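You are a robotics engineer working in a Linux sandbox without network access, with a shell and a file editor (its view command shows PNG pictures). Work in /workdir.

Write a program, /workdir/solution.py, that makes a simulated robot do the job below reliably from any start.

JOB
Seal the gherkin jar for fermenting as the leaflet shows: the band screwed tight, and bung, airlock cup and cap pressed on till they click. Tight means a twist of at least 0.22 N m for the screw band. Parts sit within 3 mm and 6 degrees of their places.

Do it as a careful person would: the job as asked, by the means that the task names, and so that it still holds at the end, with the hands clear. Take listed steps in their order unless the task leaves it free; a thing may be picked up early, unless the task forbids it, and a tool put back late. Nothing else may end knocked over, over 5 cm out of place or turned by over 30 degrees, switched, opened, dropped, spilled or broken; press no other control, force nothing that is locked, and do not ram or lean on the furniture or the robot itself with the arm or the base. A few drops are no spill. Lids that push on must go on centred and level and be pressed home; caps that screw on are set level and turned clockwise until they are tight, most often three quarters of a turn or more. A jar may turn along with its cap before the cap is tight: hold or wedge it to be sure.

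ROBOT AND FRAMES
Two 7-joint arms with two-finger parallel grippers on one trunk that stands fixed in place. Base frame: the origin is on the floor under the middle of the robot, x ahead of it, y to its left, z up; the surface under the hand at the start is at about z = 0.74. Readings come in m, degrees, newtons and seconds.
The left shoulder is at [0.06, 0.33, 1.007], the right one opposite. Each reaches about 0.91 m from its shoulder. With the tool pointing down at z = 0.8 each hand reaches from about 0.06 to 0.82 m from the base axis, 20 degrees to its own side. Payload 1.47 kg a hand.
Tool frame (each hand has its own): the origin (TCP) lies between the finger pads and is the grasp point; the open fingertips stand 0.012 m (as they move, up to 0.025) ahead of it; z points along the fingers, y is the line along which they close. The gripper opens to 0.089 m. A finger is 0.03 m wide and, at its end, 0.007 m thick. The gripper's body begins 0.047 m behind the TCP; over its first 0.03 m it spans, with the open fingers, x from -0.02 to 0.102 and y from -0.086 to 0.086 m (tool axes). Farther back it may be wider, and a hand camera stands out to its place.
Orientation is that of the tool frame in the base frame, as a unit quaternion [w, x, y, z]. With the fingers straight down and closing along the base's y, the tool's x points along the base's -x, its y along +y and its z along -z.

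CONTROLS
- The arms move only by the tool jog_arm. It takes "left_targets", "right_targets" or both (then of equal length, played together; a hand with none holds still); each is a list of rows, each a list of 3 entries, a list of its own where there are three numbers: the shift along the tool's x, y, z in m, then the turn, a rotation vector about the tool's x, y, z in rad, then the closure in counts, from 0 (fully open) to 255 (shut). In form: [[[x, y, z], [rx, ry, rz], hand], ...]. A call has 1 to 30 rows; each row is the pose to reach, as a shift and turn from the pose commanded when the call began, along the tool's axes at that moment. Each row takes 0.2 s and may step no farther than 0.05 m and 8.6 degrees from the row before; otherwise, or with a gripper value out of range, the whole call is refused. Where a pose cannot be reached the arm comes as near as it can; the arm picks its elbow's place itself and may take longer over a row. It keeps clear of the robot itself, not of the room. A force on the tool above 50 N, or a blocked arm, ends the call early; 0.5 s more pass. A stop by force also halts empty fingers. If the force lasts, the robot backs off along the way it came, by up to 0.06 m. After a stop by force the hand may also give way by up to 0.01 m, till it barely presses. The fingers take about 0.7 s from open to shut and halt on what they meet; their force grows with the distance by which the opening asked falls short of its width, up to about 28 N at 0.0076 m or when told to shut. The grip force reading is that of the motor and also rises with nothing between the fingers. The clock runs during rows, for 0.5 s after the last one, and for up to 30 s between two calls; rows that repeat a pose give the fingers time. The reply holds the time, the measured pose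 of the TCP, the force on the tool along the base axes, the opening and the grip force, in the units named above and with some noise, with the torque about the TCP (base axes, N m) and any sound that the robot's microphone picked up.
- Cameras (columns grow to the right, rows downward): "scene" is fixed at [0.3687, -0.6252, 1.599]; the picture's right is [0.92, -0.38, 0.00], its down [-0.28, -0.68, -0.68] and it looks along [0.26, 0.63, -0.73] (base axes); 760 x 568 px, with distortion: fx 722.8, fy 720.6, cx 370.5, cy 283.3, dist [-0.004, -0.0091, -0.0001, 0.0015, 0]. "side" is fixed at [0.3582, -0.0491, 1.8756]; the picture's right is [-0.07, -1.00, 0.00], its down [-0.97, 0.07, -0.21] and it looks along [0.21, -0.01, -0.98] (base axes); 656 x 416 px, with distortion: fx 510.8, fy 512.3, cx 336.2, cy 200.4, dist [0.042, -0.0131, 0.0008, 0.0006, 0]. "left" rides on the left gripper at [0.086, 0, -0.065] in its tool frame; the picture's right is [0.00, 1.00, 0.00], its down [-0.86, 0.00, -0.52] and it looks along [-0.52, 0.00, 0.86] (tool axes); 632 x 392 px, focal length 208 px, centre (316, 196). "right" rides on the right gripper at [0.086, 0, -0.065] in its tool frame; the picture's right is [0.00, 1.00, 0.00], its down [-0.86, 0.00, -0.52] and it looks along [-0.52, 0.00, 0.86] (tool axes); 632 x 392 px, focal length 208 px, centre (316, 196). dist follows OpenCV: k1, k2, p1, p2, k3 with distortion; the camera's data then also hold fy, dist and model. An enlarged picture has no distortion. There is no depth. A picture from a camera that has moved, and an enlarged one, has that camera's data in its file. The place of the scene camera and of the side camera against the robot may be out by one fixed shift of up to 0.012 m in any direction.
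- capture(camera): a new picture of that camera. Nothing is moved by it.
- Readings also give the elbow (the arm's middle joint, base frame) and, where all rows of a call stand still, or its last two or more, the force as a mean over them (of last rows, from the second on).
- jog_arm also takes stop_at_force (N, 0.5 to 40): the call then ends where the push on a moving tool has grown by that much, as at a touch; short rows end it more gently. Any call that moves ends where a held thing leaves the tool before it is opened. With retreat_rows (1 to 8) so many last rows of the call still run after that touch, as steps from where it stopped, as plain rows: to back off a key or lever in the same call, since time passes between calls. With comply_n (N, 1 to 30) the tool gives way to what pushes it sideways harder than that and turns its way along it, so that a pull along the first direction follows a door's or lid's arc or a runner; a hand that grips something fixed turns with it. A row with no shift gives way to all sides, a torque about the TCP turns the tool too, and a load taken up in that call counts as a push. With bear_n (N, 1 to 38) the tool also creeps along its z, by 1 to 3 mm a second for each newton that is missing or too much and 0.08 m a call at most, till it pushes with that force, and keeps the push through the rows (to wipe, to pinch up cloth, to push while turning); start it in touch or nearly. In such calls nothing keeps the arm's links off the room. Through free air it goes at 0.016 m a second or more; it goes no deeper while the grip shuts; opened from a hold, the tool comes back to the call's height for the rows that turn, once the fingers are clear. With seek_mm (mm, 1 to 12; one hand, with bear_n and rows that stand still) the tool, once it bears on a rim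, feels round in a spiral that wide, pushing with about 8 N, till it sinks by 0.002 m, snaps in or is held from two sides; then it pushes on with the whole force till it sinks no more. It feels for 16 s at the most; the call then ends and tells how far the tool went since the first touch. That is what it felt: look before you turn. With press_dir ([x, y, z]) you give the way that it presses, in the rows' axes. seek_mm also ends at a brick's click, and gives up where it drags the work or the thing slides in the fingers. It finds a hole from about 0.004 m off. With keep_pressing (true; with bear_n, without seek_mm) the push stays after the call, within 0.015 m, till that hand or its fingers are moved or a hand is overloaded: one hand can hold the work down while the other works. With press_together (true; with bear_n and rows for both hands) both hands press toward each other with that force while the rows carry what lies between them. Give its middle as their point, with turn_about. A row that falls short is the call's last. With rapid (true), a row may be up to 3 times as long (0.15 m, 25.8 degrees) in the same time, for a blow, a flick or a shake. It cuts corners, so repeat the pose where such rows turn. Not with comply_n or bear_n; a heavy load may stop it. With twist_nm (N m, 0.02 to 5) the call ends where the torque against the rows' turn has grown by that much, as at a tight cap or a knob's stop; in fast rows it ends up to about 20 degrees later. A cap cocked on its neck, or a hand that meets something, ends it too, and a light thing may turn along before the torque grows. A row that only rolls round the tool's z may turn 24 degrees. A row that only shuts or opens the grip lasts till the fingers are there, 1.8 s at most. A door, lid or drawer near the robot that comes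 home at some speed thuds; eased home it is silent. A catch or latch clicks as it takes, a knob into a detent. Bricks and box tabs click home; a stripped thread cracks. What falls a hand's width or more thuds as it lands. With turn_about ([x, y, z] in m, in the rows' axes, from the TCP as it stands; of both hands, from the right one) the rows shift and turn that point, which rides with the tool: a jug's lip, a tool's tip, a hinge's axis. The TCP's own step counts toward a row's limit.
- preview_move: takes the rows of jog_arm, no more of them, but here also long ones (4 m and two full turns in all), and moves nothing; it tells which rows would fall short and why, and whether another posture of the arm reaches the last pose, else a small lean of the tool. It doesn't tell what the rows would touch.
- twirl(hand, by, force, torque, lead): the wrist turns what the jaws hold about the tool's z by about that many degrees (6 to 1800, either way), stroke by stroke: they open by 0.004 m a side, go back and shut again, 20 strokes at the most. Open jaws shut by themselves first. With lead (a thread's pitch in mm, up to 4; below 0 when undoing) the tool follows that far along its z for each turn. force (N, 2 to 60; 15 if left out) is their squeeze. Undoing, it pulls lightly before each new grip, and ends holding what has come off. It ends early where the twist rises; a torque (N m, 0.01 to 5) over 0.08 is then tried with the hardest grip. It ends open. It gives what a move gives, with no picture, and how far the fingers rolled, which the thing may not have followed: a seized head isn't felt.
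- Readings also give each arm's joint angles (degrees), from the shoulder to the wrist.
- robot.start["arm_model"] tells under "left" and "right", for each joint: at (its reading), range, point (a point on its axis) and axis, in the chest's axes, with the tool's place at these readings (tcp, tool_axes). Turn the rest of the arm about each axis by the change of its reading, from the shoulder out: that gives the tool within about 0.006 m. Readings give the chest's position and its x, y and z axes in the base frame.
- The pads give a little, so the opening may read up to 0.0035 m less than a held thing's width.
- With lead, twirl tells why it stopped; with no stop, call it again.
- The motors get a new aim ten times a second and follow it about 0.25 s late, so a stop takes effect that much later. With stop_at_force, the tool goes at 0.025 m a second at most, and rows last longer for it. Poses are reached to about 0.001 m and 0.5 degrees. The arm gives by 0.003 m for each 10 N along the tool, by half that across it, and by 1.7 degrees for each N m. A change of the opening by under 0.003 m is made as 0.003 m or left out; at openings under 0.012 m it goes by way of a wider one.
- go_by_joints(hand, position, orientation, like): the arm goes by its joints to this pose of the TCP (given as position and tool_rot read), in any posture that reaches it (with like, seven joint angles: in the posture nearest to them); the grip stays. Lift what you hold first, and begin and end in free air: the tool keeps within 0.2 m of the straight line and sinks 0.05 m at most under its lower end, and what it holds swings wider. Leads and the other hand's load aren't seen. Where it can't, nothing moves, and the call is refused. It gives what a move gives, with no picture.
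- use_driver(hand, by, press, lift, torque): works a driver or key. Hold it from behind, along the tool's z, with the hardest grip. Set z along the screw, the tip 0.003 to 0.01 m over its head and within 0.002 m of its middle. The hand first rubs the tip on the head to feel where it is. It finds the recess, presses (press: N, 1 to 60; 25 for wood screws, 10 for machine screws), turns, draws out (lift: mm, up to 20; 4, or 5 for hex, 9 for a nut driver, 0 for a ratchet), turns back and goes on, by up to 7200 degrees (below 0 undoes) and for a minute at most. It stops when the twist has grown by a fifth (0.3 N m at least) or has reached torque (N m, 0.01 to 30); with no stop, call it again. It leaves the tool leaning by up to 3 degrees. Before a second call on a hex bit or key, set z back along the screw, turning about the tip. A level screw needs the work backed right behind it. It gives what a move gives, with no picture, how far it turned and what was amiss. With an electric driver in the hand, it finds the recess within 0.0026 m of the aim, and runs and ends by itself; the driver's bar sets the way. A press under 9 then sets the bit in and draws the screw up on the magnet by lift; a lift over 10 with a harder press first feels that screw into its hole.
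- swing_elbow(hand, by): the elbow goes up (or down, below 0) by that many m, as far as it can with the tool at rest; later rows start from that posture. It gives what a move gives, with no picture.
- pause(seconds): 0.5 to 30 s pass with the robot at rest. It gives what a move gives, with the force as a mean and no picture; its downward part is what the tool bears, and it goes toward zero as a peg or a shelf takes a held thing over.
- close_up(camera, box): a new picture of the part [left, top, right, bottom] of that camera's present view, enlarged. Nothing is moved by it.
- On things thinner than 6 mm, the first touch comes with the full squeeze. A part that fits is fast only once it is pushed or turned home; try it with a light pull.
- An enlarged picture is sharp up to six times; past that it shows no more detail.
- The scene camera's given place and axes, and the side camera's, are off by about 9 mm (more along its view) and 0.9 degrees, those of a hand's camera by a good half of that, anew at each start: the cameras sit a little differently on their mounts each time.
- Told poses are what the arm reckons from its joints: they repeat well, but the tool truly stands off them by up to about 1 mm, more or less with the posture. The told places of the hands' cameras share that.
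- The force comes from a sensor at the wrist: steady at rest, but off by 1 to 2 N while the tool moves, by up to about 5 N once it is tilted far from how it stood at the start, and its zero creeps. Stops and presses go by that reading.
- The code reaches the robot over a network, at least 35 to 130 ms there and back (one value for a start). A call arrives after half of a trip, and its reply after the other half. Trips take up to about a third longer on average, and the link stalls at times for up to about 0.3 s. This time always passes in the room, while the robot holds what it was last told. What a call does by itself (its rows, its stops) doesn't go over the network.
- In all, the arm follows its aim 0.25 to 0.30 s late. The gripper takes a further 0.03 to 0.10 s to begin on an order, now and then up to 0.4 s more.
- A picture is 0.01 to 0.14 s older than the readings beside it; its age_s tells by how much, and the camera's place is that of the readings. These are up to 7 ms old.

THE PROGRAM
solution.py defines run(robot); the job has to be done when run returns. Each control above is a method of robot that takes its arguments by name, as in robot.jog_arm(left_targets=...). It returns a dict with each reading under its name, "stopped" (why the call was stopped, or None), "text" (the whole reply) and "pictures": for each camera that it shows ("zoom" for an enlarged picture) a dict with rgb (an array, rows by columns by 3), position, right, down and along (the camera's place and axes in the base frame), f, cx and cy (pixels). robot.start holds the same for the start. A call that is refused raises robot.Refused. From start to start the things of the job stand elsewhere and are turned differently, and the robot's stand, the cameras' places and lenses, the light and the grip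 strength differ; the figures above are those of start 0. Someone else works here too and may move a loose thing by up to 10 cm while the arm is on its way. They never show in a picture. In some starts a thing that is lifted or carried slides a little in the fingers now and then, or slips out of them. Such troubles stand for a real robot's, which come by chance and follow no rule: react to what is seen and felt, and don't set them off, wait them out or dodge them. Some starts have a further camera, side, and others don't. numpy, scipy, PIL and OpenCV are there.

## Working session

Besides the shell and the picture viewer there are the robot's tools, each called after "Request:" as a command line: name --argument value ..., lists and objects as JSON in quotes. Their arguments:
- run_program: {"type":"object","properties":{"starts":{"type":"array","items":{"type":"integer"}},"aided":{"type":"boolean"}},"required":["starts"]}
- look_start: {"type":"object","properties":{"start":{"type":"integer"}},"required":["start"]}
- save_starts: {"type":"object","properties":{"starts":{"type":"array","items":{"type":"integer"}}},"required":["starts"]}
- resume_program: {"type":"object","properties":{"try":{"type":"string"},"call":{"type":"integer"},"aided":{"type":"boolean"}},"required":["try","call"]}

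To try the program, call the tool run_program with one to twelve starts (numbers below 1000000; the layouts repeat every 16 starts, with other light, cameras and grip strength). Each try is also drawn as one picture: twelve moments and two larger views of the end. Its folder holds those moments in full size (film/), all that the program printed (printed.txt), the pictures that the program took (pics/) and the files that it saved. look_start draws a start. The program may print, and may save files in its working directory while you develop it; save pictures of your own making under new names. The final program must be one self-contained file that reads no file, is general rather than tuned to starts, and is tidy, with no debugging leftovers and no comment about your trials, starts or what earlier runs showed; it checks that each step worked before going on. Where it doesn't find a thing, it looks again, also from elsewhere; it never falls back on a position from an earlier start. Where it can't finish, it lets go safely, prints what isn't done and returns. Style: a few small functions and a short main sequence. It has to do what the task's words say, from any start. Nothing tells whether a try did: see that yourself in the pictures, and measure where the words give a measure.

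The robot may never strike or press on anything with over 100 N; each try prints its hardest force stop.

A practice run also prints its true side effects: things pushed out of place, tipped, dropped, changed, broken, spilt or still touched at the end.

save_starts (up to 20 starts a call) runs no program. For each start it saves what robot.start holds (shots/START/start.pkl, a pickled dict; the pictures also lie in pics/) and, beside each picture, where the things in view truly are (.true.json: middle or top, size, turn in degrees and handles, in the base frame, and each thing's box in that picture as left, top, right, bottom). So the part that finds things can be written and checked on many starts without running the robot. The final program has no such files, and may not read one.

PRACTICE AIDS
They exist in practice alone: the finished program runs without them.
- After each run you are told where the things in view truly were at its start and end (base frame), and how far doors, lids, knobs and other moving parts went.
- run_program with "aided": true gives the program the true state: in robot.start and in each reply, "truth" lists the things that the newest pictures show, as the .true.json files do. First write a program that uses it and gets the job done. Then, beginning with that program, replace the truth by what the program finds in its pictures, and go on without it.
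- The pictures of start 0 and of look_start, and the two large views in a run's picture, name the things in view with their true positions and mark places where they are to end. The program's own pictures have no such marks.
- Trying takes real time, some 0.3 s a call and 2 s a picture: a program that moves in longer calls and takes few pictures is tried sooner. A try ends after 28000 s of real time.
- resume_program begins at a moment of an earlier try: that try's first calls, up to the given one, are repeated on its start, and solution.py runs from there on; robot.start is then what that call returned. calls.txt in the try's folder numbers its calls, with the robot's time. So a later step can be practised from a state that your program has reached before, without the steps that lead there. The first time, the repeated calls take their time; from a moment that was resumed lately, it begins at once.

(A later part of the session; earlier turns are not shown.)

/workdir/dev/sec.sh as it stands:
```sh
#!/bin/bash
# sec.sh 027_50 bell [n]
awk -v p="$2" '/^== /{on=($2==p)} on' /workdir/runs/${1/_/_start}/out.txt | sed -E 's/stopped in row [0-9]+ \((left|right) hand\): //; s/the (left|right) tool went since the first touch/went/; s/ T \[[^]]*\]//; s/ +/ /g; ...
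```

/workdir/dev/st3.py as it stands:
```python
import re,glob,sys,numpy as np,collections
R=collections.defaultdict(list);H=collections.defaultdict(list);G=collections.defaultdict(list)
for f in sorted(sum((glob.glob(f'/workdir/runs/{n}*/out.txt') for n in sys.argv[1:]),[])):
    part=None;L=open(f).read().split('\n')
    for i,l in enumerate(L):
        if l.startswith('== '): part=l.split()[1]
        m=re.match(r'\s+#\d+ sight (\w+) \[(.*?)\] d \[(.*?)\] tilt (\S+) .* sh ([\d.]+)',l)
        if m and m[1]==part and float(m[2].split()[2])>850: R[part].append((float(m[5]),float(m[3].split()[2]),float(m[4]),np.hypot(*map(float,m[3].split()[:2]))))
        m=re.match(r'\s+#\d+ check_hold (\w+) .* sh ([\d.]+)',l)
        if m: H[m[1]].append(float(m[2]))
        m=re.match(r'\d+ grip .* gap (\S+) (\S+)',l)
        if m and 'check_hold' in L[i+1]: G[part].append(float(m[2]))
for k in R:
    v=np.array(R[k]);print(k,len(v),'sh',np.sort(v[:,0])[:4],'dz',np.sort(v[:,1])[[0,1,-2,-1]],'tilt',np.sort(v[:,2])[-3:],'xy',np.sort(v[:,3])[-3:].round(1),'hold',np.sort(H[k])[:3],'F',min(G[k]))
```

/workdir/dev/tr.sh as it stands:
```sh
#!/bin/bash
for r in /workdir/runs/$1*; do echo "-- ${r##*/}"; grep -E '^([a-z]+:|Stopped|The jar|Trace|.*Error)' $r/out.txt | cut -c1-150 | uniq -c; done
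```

Request:
run_program --starts '[128,129,131,133,135,136,137,138,139,140,142,143]' --aided true

```text
start 128: the program ran to its end; ended at 1217 s after 859 calls; force stops 0; side effects: none; picture: runs/052_start128/film.png
truly, at the start (base frame, m): gherkin jar middle [0.656, 0.032, 0.829], turned 86.0 degrees; pickle weight middle [0.6, 0.207, 0.765], turned -15.0 degrees; rubber jar seal middle [0.527, 0.163, 0.759], turned -168.0 degrees; holed jar lid middle [0.712, 0.223, 0.764], turned 60.0 degrees; airlock bell middle [0.718, -0.155, 0.777], turned 64.0 degrees; screw band middle [0.69, 0.408, 0.763], turned -91.0 degrees; rubber bung middle [0.556, -0.062, 0.764], turned 5.0 degrees; airlock cup middle [0.745, 0.097, 0.771], turned 161.0 degrees; airlock cap middle [0.507, 0.087, 0.756], turned -168.0 degrees
truly, at the end (base frame, m): gherkin jar middle [0.591, 0.054, 0.829], turned 85.0 degrees; pickle weight middle [0.592, 0.054, 0.889], turned -37.0 degrees; rubber jar seal middle [0.591, 0.054, 0.902], turned 166.0 degrees; holed jar lid middle [0.592, 0.054, 0.911], turned 44.0 degrees; airlock bell middle [0.591, 0.055, 0.969], turned 110.0 degrees; screw band middle [0.591, 0.054, 0.903], turned 44.0 degrees; rubber bung middle [0.592, 0.054, 0.921], turned 54.0 degrees; airlock cup middle [0.592, 0.054, 0.956], turned -172.0 degrees; airlock cap middle [0.592, 0.054, 0.993], turned 150.0 degrees

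start 129: the program ran to its end; ended at 1130 s after 823 calls; force stops 1, the hardest at 50 N; side effects: none; picture: runs/052_start129/film.png
truly, at the start (base frame, m): gherkin jar middle [0.653, -0.105, 0.829], turned 75.0 degrees; pickle weight middle [0.458, -0.141, 0.751], turned -42.0 degrees; rubber jar seal middle [0.437, 0.124, 0.745], turned 102.0 degrees; holed jar lid middle [0.67, 0.045, 0.764], turned 89.0 degrees; airlock bell middle [0.72, -0.29, 0.777], turned 21.0 degrees; screw band middle [0.597, 0.245, 0.763], turned -145.0 degrees; rubber bung middle [0.533, 0.024, 0.764], turned -89.0 degrees; airlock cup middle [0.593, 0.076, 0.771], turned 155.0 degrees; airlock cap middle [0.537, -0.339, 0.761], turned -94.0 degrees; pickling board middle [0.605, -0.045, 0.755], turned -88.0 degrees
truly, at the end (base frame, m): gherkin jar middle [0.575, -0.072, 0.829], turned 85.0 degrees; pickle weight middle [0.575, -0.071, 0.889], turned -2.0 degrees; holed jar lid middle [0.574, -0.072, 0.911], turned 72.0 degrees; airlock bell middle [0.574, -0.072, 0.969], turned 47.0 degrees; screw band middle [0.575, -0.072, 0.903], turned 0.0 degrees; rubber bung middle [0.574, -0.072, 0.921], turned -135.0 degrees; airlock cup middle [0.574, -0.072, 0.956], turned 140.0 degrees; airlock cap middle [0.574, -0.072, 0.993], turned -66.0 degrees

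start 131: the program ran to its end; ended at 1053 s after 763 calls; force stops 0; side effects: none; picture: runs/052_start131/film.png
truly, at the start (base frame, m): gherkin jar middle [0.766, 0.051, 0.824], turned -5.0 degrees; pickle weight middle [0.447, 0.006, 0.751], turned 169.0 degrees; rubber jar seal middle [0.446, 0.219, 0.745], turned 177.0 degrees; holed jar lid middle [0.591, 0.056, 0.764], turned 130.0 degrees; airlock bell middle [0.617, -0.329, 0.763], turned -37.0 degrees; screw band middle [0.676, 0.271, 0.763], turned -128.0 degrees; rubber bung middle [0.509, -0.005, 0.764], turned 161.0 degrees; airlock cup middle [0.622, -0.209, 0.771], turned 158.0 degrees; airlock cap middle [0.561, -0.217, 0.761], turned 163.0 degrees; pickling board middle [0.61, 0.0, 0.755], turned -90.0 degrees
truly, at the end (base frame, m): gherkin jar middle [0.59, -0.068, 0.829], turned -26.0 degrees; pickle weight middle [0.59, -0.068, 0.889], turned 156.0 degrees; rubber jar seal middle [0.59, -0.068, 0.902], turned 138.0 degrees; holed jar lid middle [0.59, -0.069, 0.911], turned 105.0 degrees; airlock bell middle [0.589, -0.068, 0.969], turned -10.0 degrees; screw band middle [0.59, -0.068, 0.903], turned 17.0 degrees; rubber bung middle [0.59, -0.069, 0.921], turned 79.0 degrees; airlock cup middle [0.59, -0.069, 0.956], turned 144.0 degrees; airlock cap middle [0.59, -0.069, 0.993], turned -175.0 degrees

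start 133: the program ran to its end; ended at 1101 s after 768 calls; force stops 0; side effects: none; picture: runs/052_start133/film.png
truly, at the start (base frame, m): gherkin jar middle [0.632, -0.08, 0.829], turned 38.0 degrees; pickle weight middle [0.5, -0.087, 0.765], turned 16.0 degrees; rubber jar seal middle [0.509, 0.051, 0.759], turned 80.0 degrees; holed jar lid middle [0.673, 0.054, 0.764], turned -111.0 degrees; airlock bell middle [0.713, -0.317, 0.777], turned 164.0 degrees; screw band middle [0.641, 0.209, 0.763], turned -113.0 degrees; rubber bung middle [0.492, -0.253, 0.764], turned -12.0 degrees; airlock cup middle [0.611, -0.189, 0.771], turned 21.0 degrees; airlock cap middle [0.534, -0.408, 0.747], turned -18.0 degrees
truly, at the end (base frame, m): gherkin jar middle [0.602, -0.07, 0.829], turned 49.0 degrees; pickle weight middle [0.602, -0.07, 0.889], turned -112.0 degrees; rubber jar seal middle [0.602, -0.07, 0.902], turned 63.0 degrees; holed jar lid middle [0.602, -0.07, 0.911], turned -131.0 degrees; airlock bell middle [0.602, -0.07, 0.969], turned -144.0 degrees; screw band middle [0.602, -0.07, 0.903], turned 31.0 degrees; rubber bung middle [0.602, -0.07, 0.921], turned 8.0 degrees; airlock cup middle [0.602, -0.07, 0.956], turned 179.0 degrees; airlock cap middle [0.602, -0.07, 0.993], turned 89.0 degrees

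start 135: the program ran to its end; ended at 1017 s after 739 calls; force stops 0; side effects: none; picture: runs/052_start135/film.png
truly, at the start (base frame, m): gherkin jar middle [0.645, 0.056, 0.829], turned -90.0 degrees; pickle weight middle [0.576, -0.161, 0.765], turned -5.0 degrees; rubber jar seal middle [0.572, 0.164, 0.759], turned 3.0 degrees; holed jar lid middle [0.764, -0.002, 0.764], turned -145.0 degrees; airlock bell middle [0.724, -0.241, 0.777], turned -61.0 degrees; screw band middle [0.692, 0.375, 0.757], turned -2.0 degrees; rubber bung middle [0.517, 0.038, 0.75], turned 169.0 degrees; airlock cup middle [0.764, -0.177, 0.771], turned -143.0 degrees; airlock cap middle [0.62, -0.252, 0.757], turned -14.0 degrees; pickling board middle [0.66, 0.056, 0.755], turned -90.0 degrees
truly, at the end (base frame, m): gherkin jar middle [0.614, 0.071, 0.829], turned -81.0 degrees; pickle weight middle [0.614, 0.072, 0.889], turned 16.0 degrees; rubber jar seal middle [0.614, 0.071, 0.902], turned -10.0 degrees; holed jar lid middle [0.614, 0.071, 0.911], turned -137.0 degrees; airlock bell middle [0.614, 0.071, 0.969], turned -37.0 degrees; screw band middle [0.614, 0.071, 0.903], turned 96.0 degrees; rubber bung middle [0.614, 0.071, 0.921], turned 167.0 degrees; airlock cup middle [0.614, 0.071, 0.956], turned 161.0 degrees; airlock cap middle [0.614, 0.071, 0.993], turned -65.0 degrees

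start 136: the program ran to its end; ended at 1062 s after 726 calls; force stops 0; side effects: none; picture: runs/052_start136/film.png
truly, at the start (base frame, m): gherkin jar middle [0.759, 0.273, 0.829], turned -142.0 degrees; pickle weight middle [0.52, 0.396, 0.76], turned -126.0 degrees; rubber jar seal middle [0.522, 0.024, 0.755], turned -170.0 degrees; holed jar lid middle [0.773, 0.151, 0.764], turned -67.0 degrees; airlock bell middle [0.698, -0.169, 0.777], turned 22.0 degrees; screw band middle [0.71, 0.409, 0.76], turned 164.0 degrees; rubber bung middle [0.63, 0.0, 0.764], turned -122.0 degrees; airlock cup middle [0.774, 0.077, 0.771], turned 40.0 degrees; airlock cap middle [0.533, -0.145, 0.761], turned 124.0 degrees
truly, at the end (base frame, m): gherkin jar middle [0.589, 0.131, 0.829], turned -166.0 degrees; pickle weight middle [0.59, 0.131, 0.889], turned -171.0 degrees; rubber jar seal middle [0.589, 0.131, 0.902], turned -26.0 degrees; holed jar lid middle [0.589, 0.131, 0.911], turned -77.0 degrees; airlock bell middle [0.589, 0.13, 0.969], turned 61.0 degrees; screw band middle [0.589, 0.131, 0.903], turned -94.0 degrees; rubber bung middle [0.589, 0.131, 0.921], turned -161.0 degrees; airlock cup middle [0.589, 0.131, 0.956], turned -141.0 degrees; airlock cap middle [0.589, 0.131, 0.993], turned 155.0 degrees

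start 137: the program ran to its end; ended at 1217 s after 828 calls; force stops 0; side effects: none; picture: runs/052_start137/film.png
truly, at the start (base frame, m): gherkin jar middle [0.682, -0.017, 0.829], turned 167.0 degrees; pickle weight middle [0.513, 0.271, 0.759], turned -65.0 degrees; rubber jar seal middle [0.492, 0.171, 0.745], turned -108.0 degrees; holed jar lid middle [0.801, -0.032, 0.757], turned -117.0 degrees; airlock bell middle [0.736, -0.304, 0.777], turned -107.0 degrees; screw band middle [0.794, 0.212, 0.76], turned 16.0 degrees; rubber bung middle [0.534, -0.372, 0.75], turned -29.0 degrees; airlock cup middle [0.669, 0.154, 0.771], turned -38.0 degrees; airlock cap middle [0.499, -0.254, 0.747], turned -28.0 degrees; pickling board middle [0.657, -0.027, 0.755], turned -90.0 degrees
truly, at the end (base frame, m): gherkin jar middle [0.615, -0.011, 0.829], turned 168.0 degrees; pickle weight middle [0.614, -0.011, 0.889], turned -79.0 degrees; rubber jar seal middle [0.615, -0.011, 0.902], turned -87.0 degrees; holed jar lid middle [0.616, -0.011, 0.911], turned -91.0 degrees; airlock bell middle [0.615, -0.01, 0.969], turned -73.0 degrees; screw band middle [0.615, -0.011, 0.903], turned 148.0 degrees; rubber bung middle [0.616, -0.011, 0.921], turned -27.0 degrees; airlock cup middle [0.615, -0.011, 0.956], turned -178.0 degrees; airlock cap middle [0.615, -0.011, 0.993], turned -7.0 degrees

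start 138: the program ran to its end; ended at 1449 s after 964 calls; force stops 0; side effects: none; picture: runs/052_start138/film.png
truly, at the start (base frame, m): gherkin jar middle [0.689, -0.211, 0.829], turned -178.0 degrees; pickle weight middle [0.668, 0.129, 0.765], turned -122.0 degrees; rubber jar seal middle [0.564, 0.038, 0.754], turned -20.0 degrees; holed jar lid middle [0.754, 0.171, 0.764], turned 125.0 degrees; airlock bell middle [0.78, -0.317, 0.777], turned 47.0 degrees; screw band middle [0.791, 0.277, 0.759], turned -57.0 degrees; rubber bung middle [0.598, -0.116, 0.764], turned 178.0 degrees; airlock cup middle [0.859, 0.081, 0.759], turned 101.0 degrees; airlock cap middle [0.594, -0.25, 0.761], turned 151.0 degrees
truly, at the end (base frame, m): gherkin jar middle [0.634, 0.048, 0.829], turned -159.0 degrees; pickle weight middle [0.634, 0.049, 0.889], turned -156.0 degrees; rubber jar seal middle [0.634, 0.048, 0.902], turned 20.0 degrees; holed jar lid middle [0.634, 0.048, 0.911], turned 103.0 degrees; airlock bell middle [0.633, 0.049, 0.969], turned 73.0 degrees; screw band middle [0.634, 0.048, 0.903], turned 45.0 degrees; rubber bung middle [0.634, 0.048, 0.921], turned -169.0 degrees; airlock cup middle [0.634, 0.048, 0.956], turned 85.0 degrees; airlock cap middle [0.634, 0.048, 0.993], turned 160.0 degrees

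start 139: the program ran to its end; ended at 1218 s after 849 calls; force stops 0; side effects: none; picture: runs/052_start139/film.png
truly, at the start (base frame, m): gherkin jar middle [0.643, 0.025, 0.829], turned -92.0 degrees; pickle weight middle [0.557, -0.132, 0.765], turned -177.0 degrees; rubber jar seal middle [0.585, 0.28, 0.759], turned 73.0 degrees; holed jar lid middle [0.701, 0.12, 0.764], turned 168.0 degrees; airlock bell middle [0.756, -0.319, 0.751], turned 176.0 degrees; screw band middle [0.761, 0.327, 0.762], turned -162.0 degrees; rubber bung middle [0.554, -0.003, 0.764], turned -123.0 degrees; airlock cup middle [0.74, 0.024, 0.771], turned 152.0 degrees; airlock cap middle [0.613, -0.21, 0.761], turned 178.0 degrees; pickling board middle [0.658, 0.025, 0.755], turned -92.0 degrees
truly, at the end (base frame, m): gherkin jar middle [0.592, 0.107, 0.829], turned -81.0 degrees; pickle weight middle [0.592, 0.105, 0.889], turned -156.0 degrees; holed jar lid middle [0.593, 0.106, 0.911], turned 178.0 degrees; airlock bell middle [0.593, 0.105, 0.969], turned -43.0 degrees; screw band middle [0.592, 0.107, 0.903], turned -61.0 degrees; rubber bung middle [0.593, 0.106, 0.921], turned -65.0 degrees; airlock cup middle [0.593, 0.106, 0.956], turned 39.0 degrees; airlock cap middle [0.593, 0.106, 0.993], turned -154.0 degrees

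start 140: the program ran to its end; ended at 1569 s after 1085 calls; force stops 0; side effects: none; picture: runs/052_start140/film.png
truly, at the start (base frame, m): gherkin jar middle [0.693, -0.132, 0.829], turned -173.0 degrees; pickle weight middle [0.532, -0.258, 0.751], turned -40.0 degrees; rubber jar seal middle [0.579, -0.151, 0.759], turned 76.0 degrees; holed jar lid middle [0.691, 0.111, 0.764], turned -129.0 degrees; airlock bell middle [0.772, -0.446, 0.751], turned -2.0 degrees; screw band middle [0.807, 0.149, 0.763], turned 58.0 degrees; rubber bung middle [0.548, 0.0, 0.75], turned -91.0 degrees; airlock cup middle [0.738, -0.282, 0.771], turned 86.0 degrees; airlock cap middle [0.638, -0.308, 0.761], turned 86.0 degrees
truly, at the end (base frame, m): gherkin jar middle [0.642, -0.067, 0.829], turned 175.0 degrees; pickle weight middle [0.642, -0.067, 0.889], turned -116.0 degrees; rubber jar seal middle [0.642, -0.067, 0.902], turned -92.0 degrees; holed jar lid middle [0.643, -0.067, 0.911], turned -138.0 degrees; airlock bell middle [0.642, -0.067, 0.969], turned 105.0 degrees; screw band middle [0.642, -0.067, 0.903], turned -150.0 degrees; rubber bung middle [0.643, -0.067, 0.921], turned -179.0 degrees; airlock cup middle [0.642, -0.067, 0.956], turned 169.0 degrees; airlock cap middle [0.642, -0.067, 0.993], turned 94.0 degrees

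start 142: the program ran to its end; ended at 1010 s after 709 calls; force stops 0; side effects: none; picture: runs/052_start142/film.png
truly, at the start (base frame, m): gherkin jar middle [0.661, -0.003, 0.829], turned -13.0 degrees; pickle weight middle [0.55, 0.036, 0.765], turned -136.0 degrees; rubber jar seal middle [0.593, 0.259, 0.759], turned -22.0 degrees; holed jar lid middle [0.64, 0.16, 0.764], turned -1.0 degrees; airlock bell middle [0.699, -0.292, 0.777], turned 27.0 degrees; screw band middle [0.755, 0.238, 0.763], turned 30.0 degrees; rubber bung middle [0.599, -0.138, 0.764], turned 123.0 degrees; airlock cup middle [0.752, -0.146, 0.771], turned -66.0 degrees; airlock cap middle [0.515, -0.255, 0.761], turned 148.0 degrees
truly, at the end (base frame, m): gherkin jar middle [0.629, -0.034, 0.829], turned -12.0 degrees; pickle weight middle [0.629, -0.033, 0.889], turned 144.0 degrees; rubber jar seal middle [0.629, -0.034, 0.902], turned -93.0 degrees; holed jar lid middle [0.63, -0.034, 0.911], turned -12.0 degrees; airlock bell middle [0.628, -0.034, 0.969], turned 84.0 degrees; screw band middle [0.629, -0.034, 0.903], turned -175.0 degrees; rubber bung middle [0.63, -0.034, 0.921], turned 124.0 degrees; airlock cup middle [0.63, -0.034, 0.956], turned 172.0 degrees; airlock cap middle [0.629, -0.034, 0.993], turned 167.0 degrees

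start 143: the program ran to its end; ended at 1083 s after 793 calls; force stops 0; side effects: none; picture: runs/052_start143/film.png
truly, at the start (base frame, m): gherkin jar middle [0.704, 0.047, 0.829], turned 161.0 degrees; pickle weight middle [0.507, 0.257, 0.765], turned -73.0 degrees; rubber jar seal middle [0.537, 0.001, 0.759], turned -162.0 degrees; holed jar lid middle [0.7, 0.203, 0.764], turned 140.0 degrees; airlock bell middle [0.598, -0.238, 0.777], turned 27.0 degrees; screw band middle [0.679, 0.304, 0.763], turned -111.0 degrees; rubber bung middle [0.443, 0.018, 0.75], turned -39.0 degrees; airlock cup middle [0.586, -0.171, 0.771], turned -142.0 degrees; airlock cap middle [0.452, -0.049, 0.747], turned 31.0 degrees
truly, at the end (base frame, m): gherkin jar middle [0.544, 0.111, 0.829], turned 161.0 degrees; pickle weight middle [0.546, 0.111, 0.889], turned -82.0 degrees; holed jar lid middle [0.544, 0.111, 0.911], turned 129.0 degrees; airlock bell middle [0.544, 0.112, 0.969], turned 53.0 degrees; screw band middle [0.544, 0.111, 0.903], turned 44.0 degrees; rubber bung middle [0.544, 0.111, 0.921], turned 1.0 degrees; airlock cup middle [0.544, 0.111, 0.956], turned 77.0 degrees; airlock cap middle [0.544, 0.111, 0.993], turned 29.0 degrees
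```

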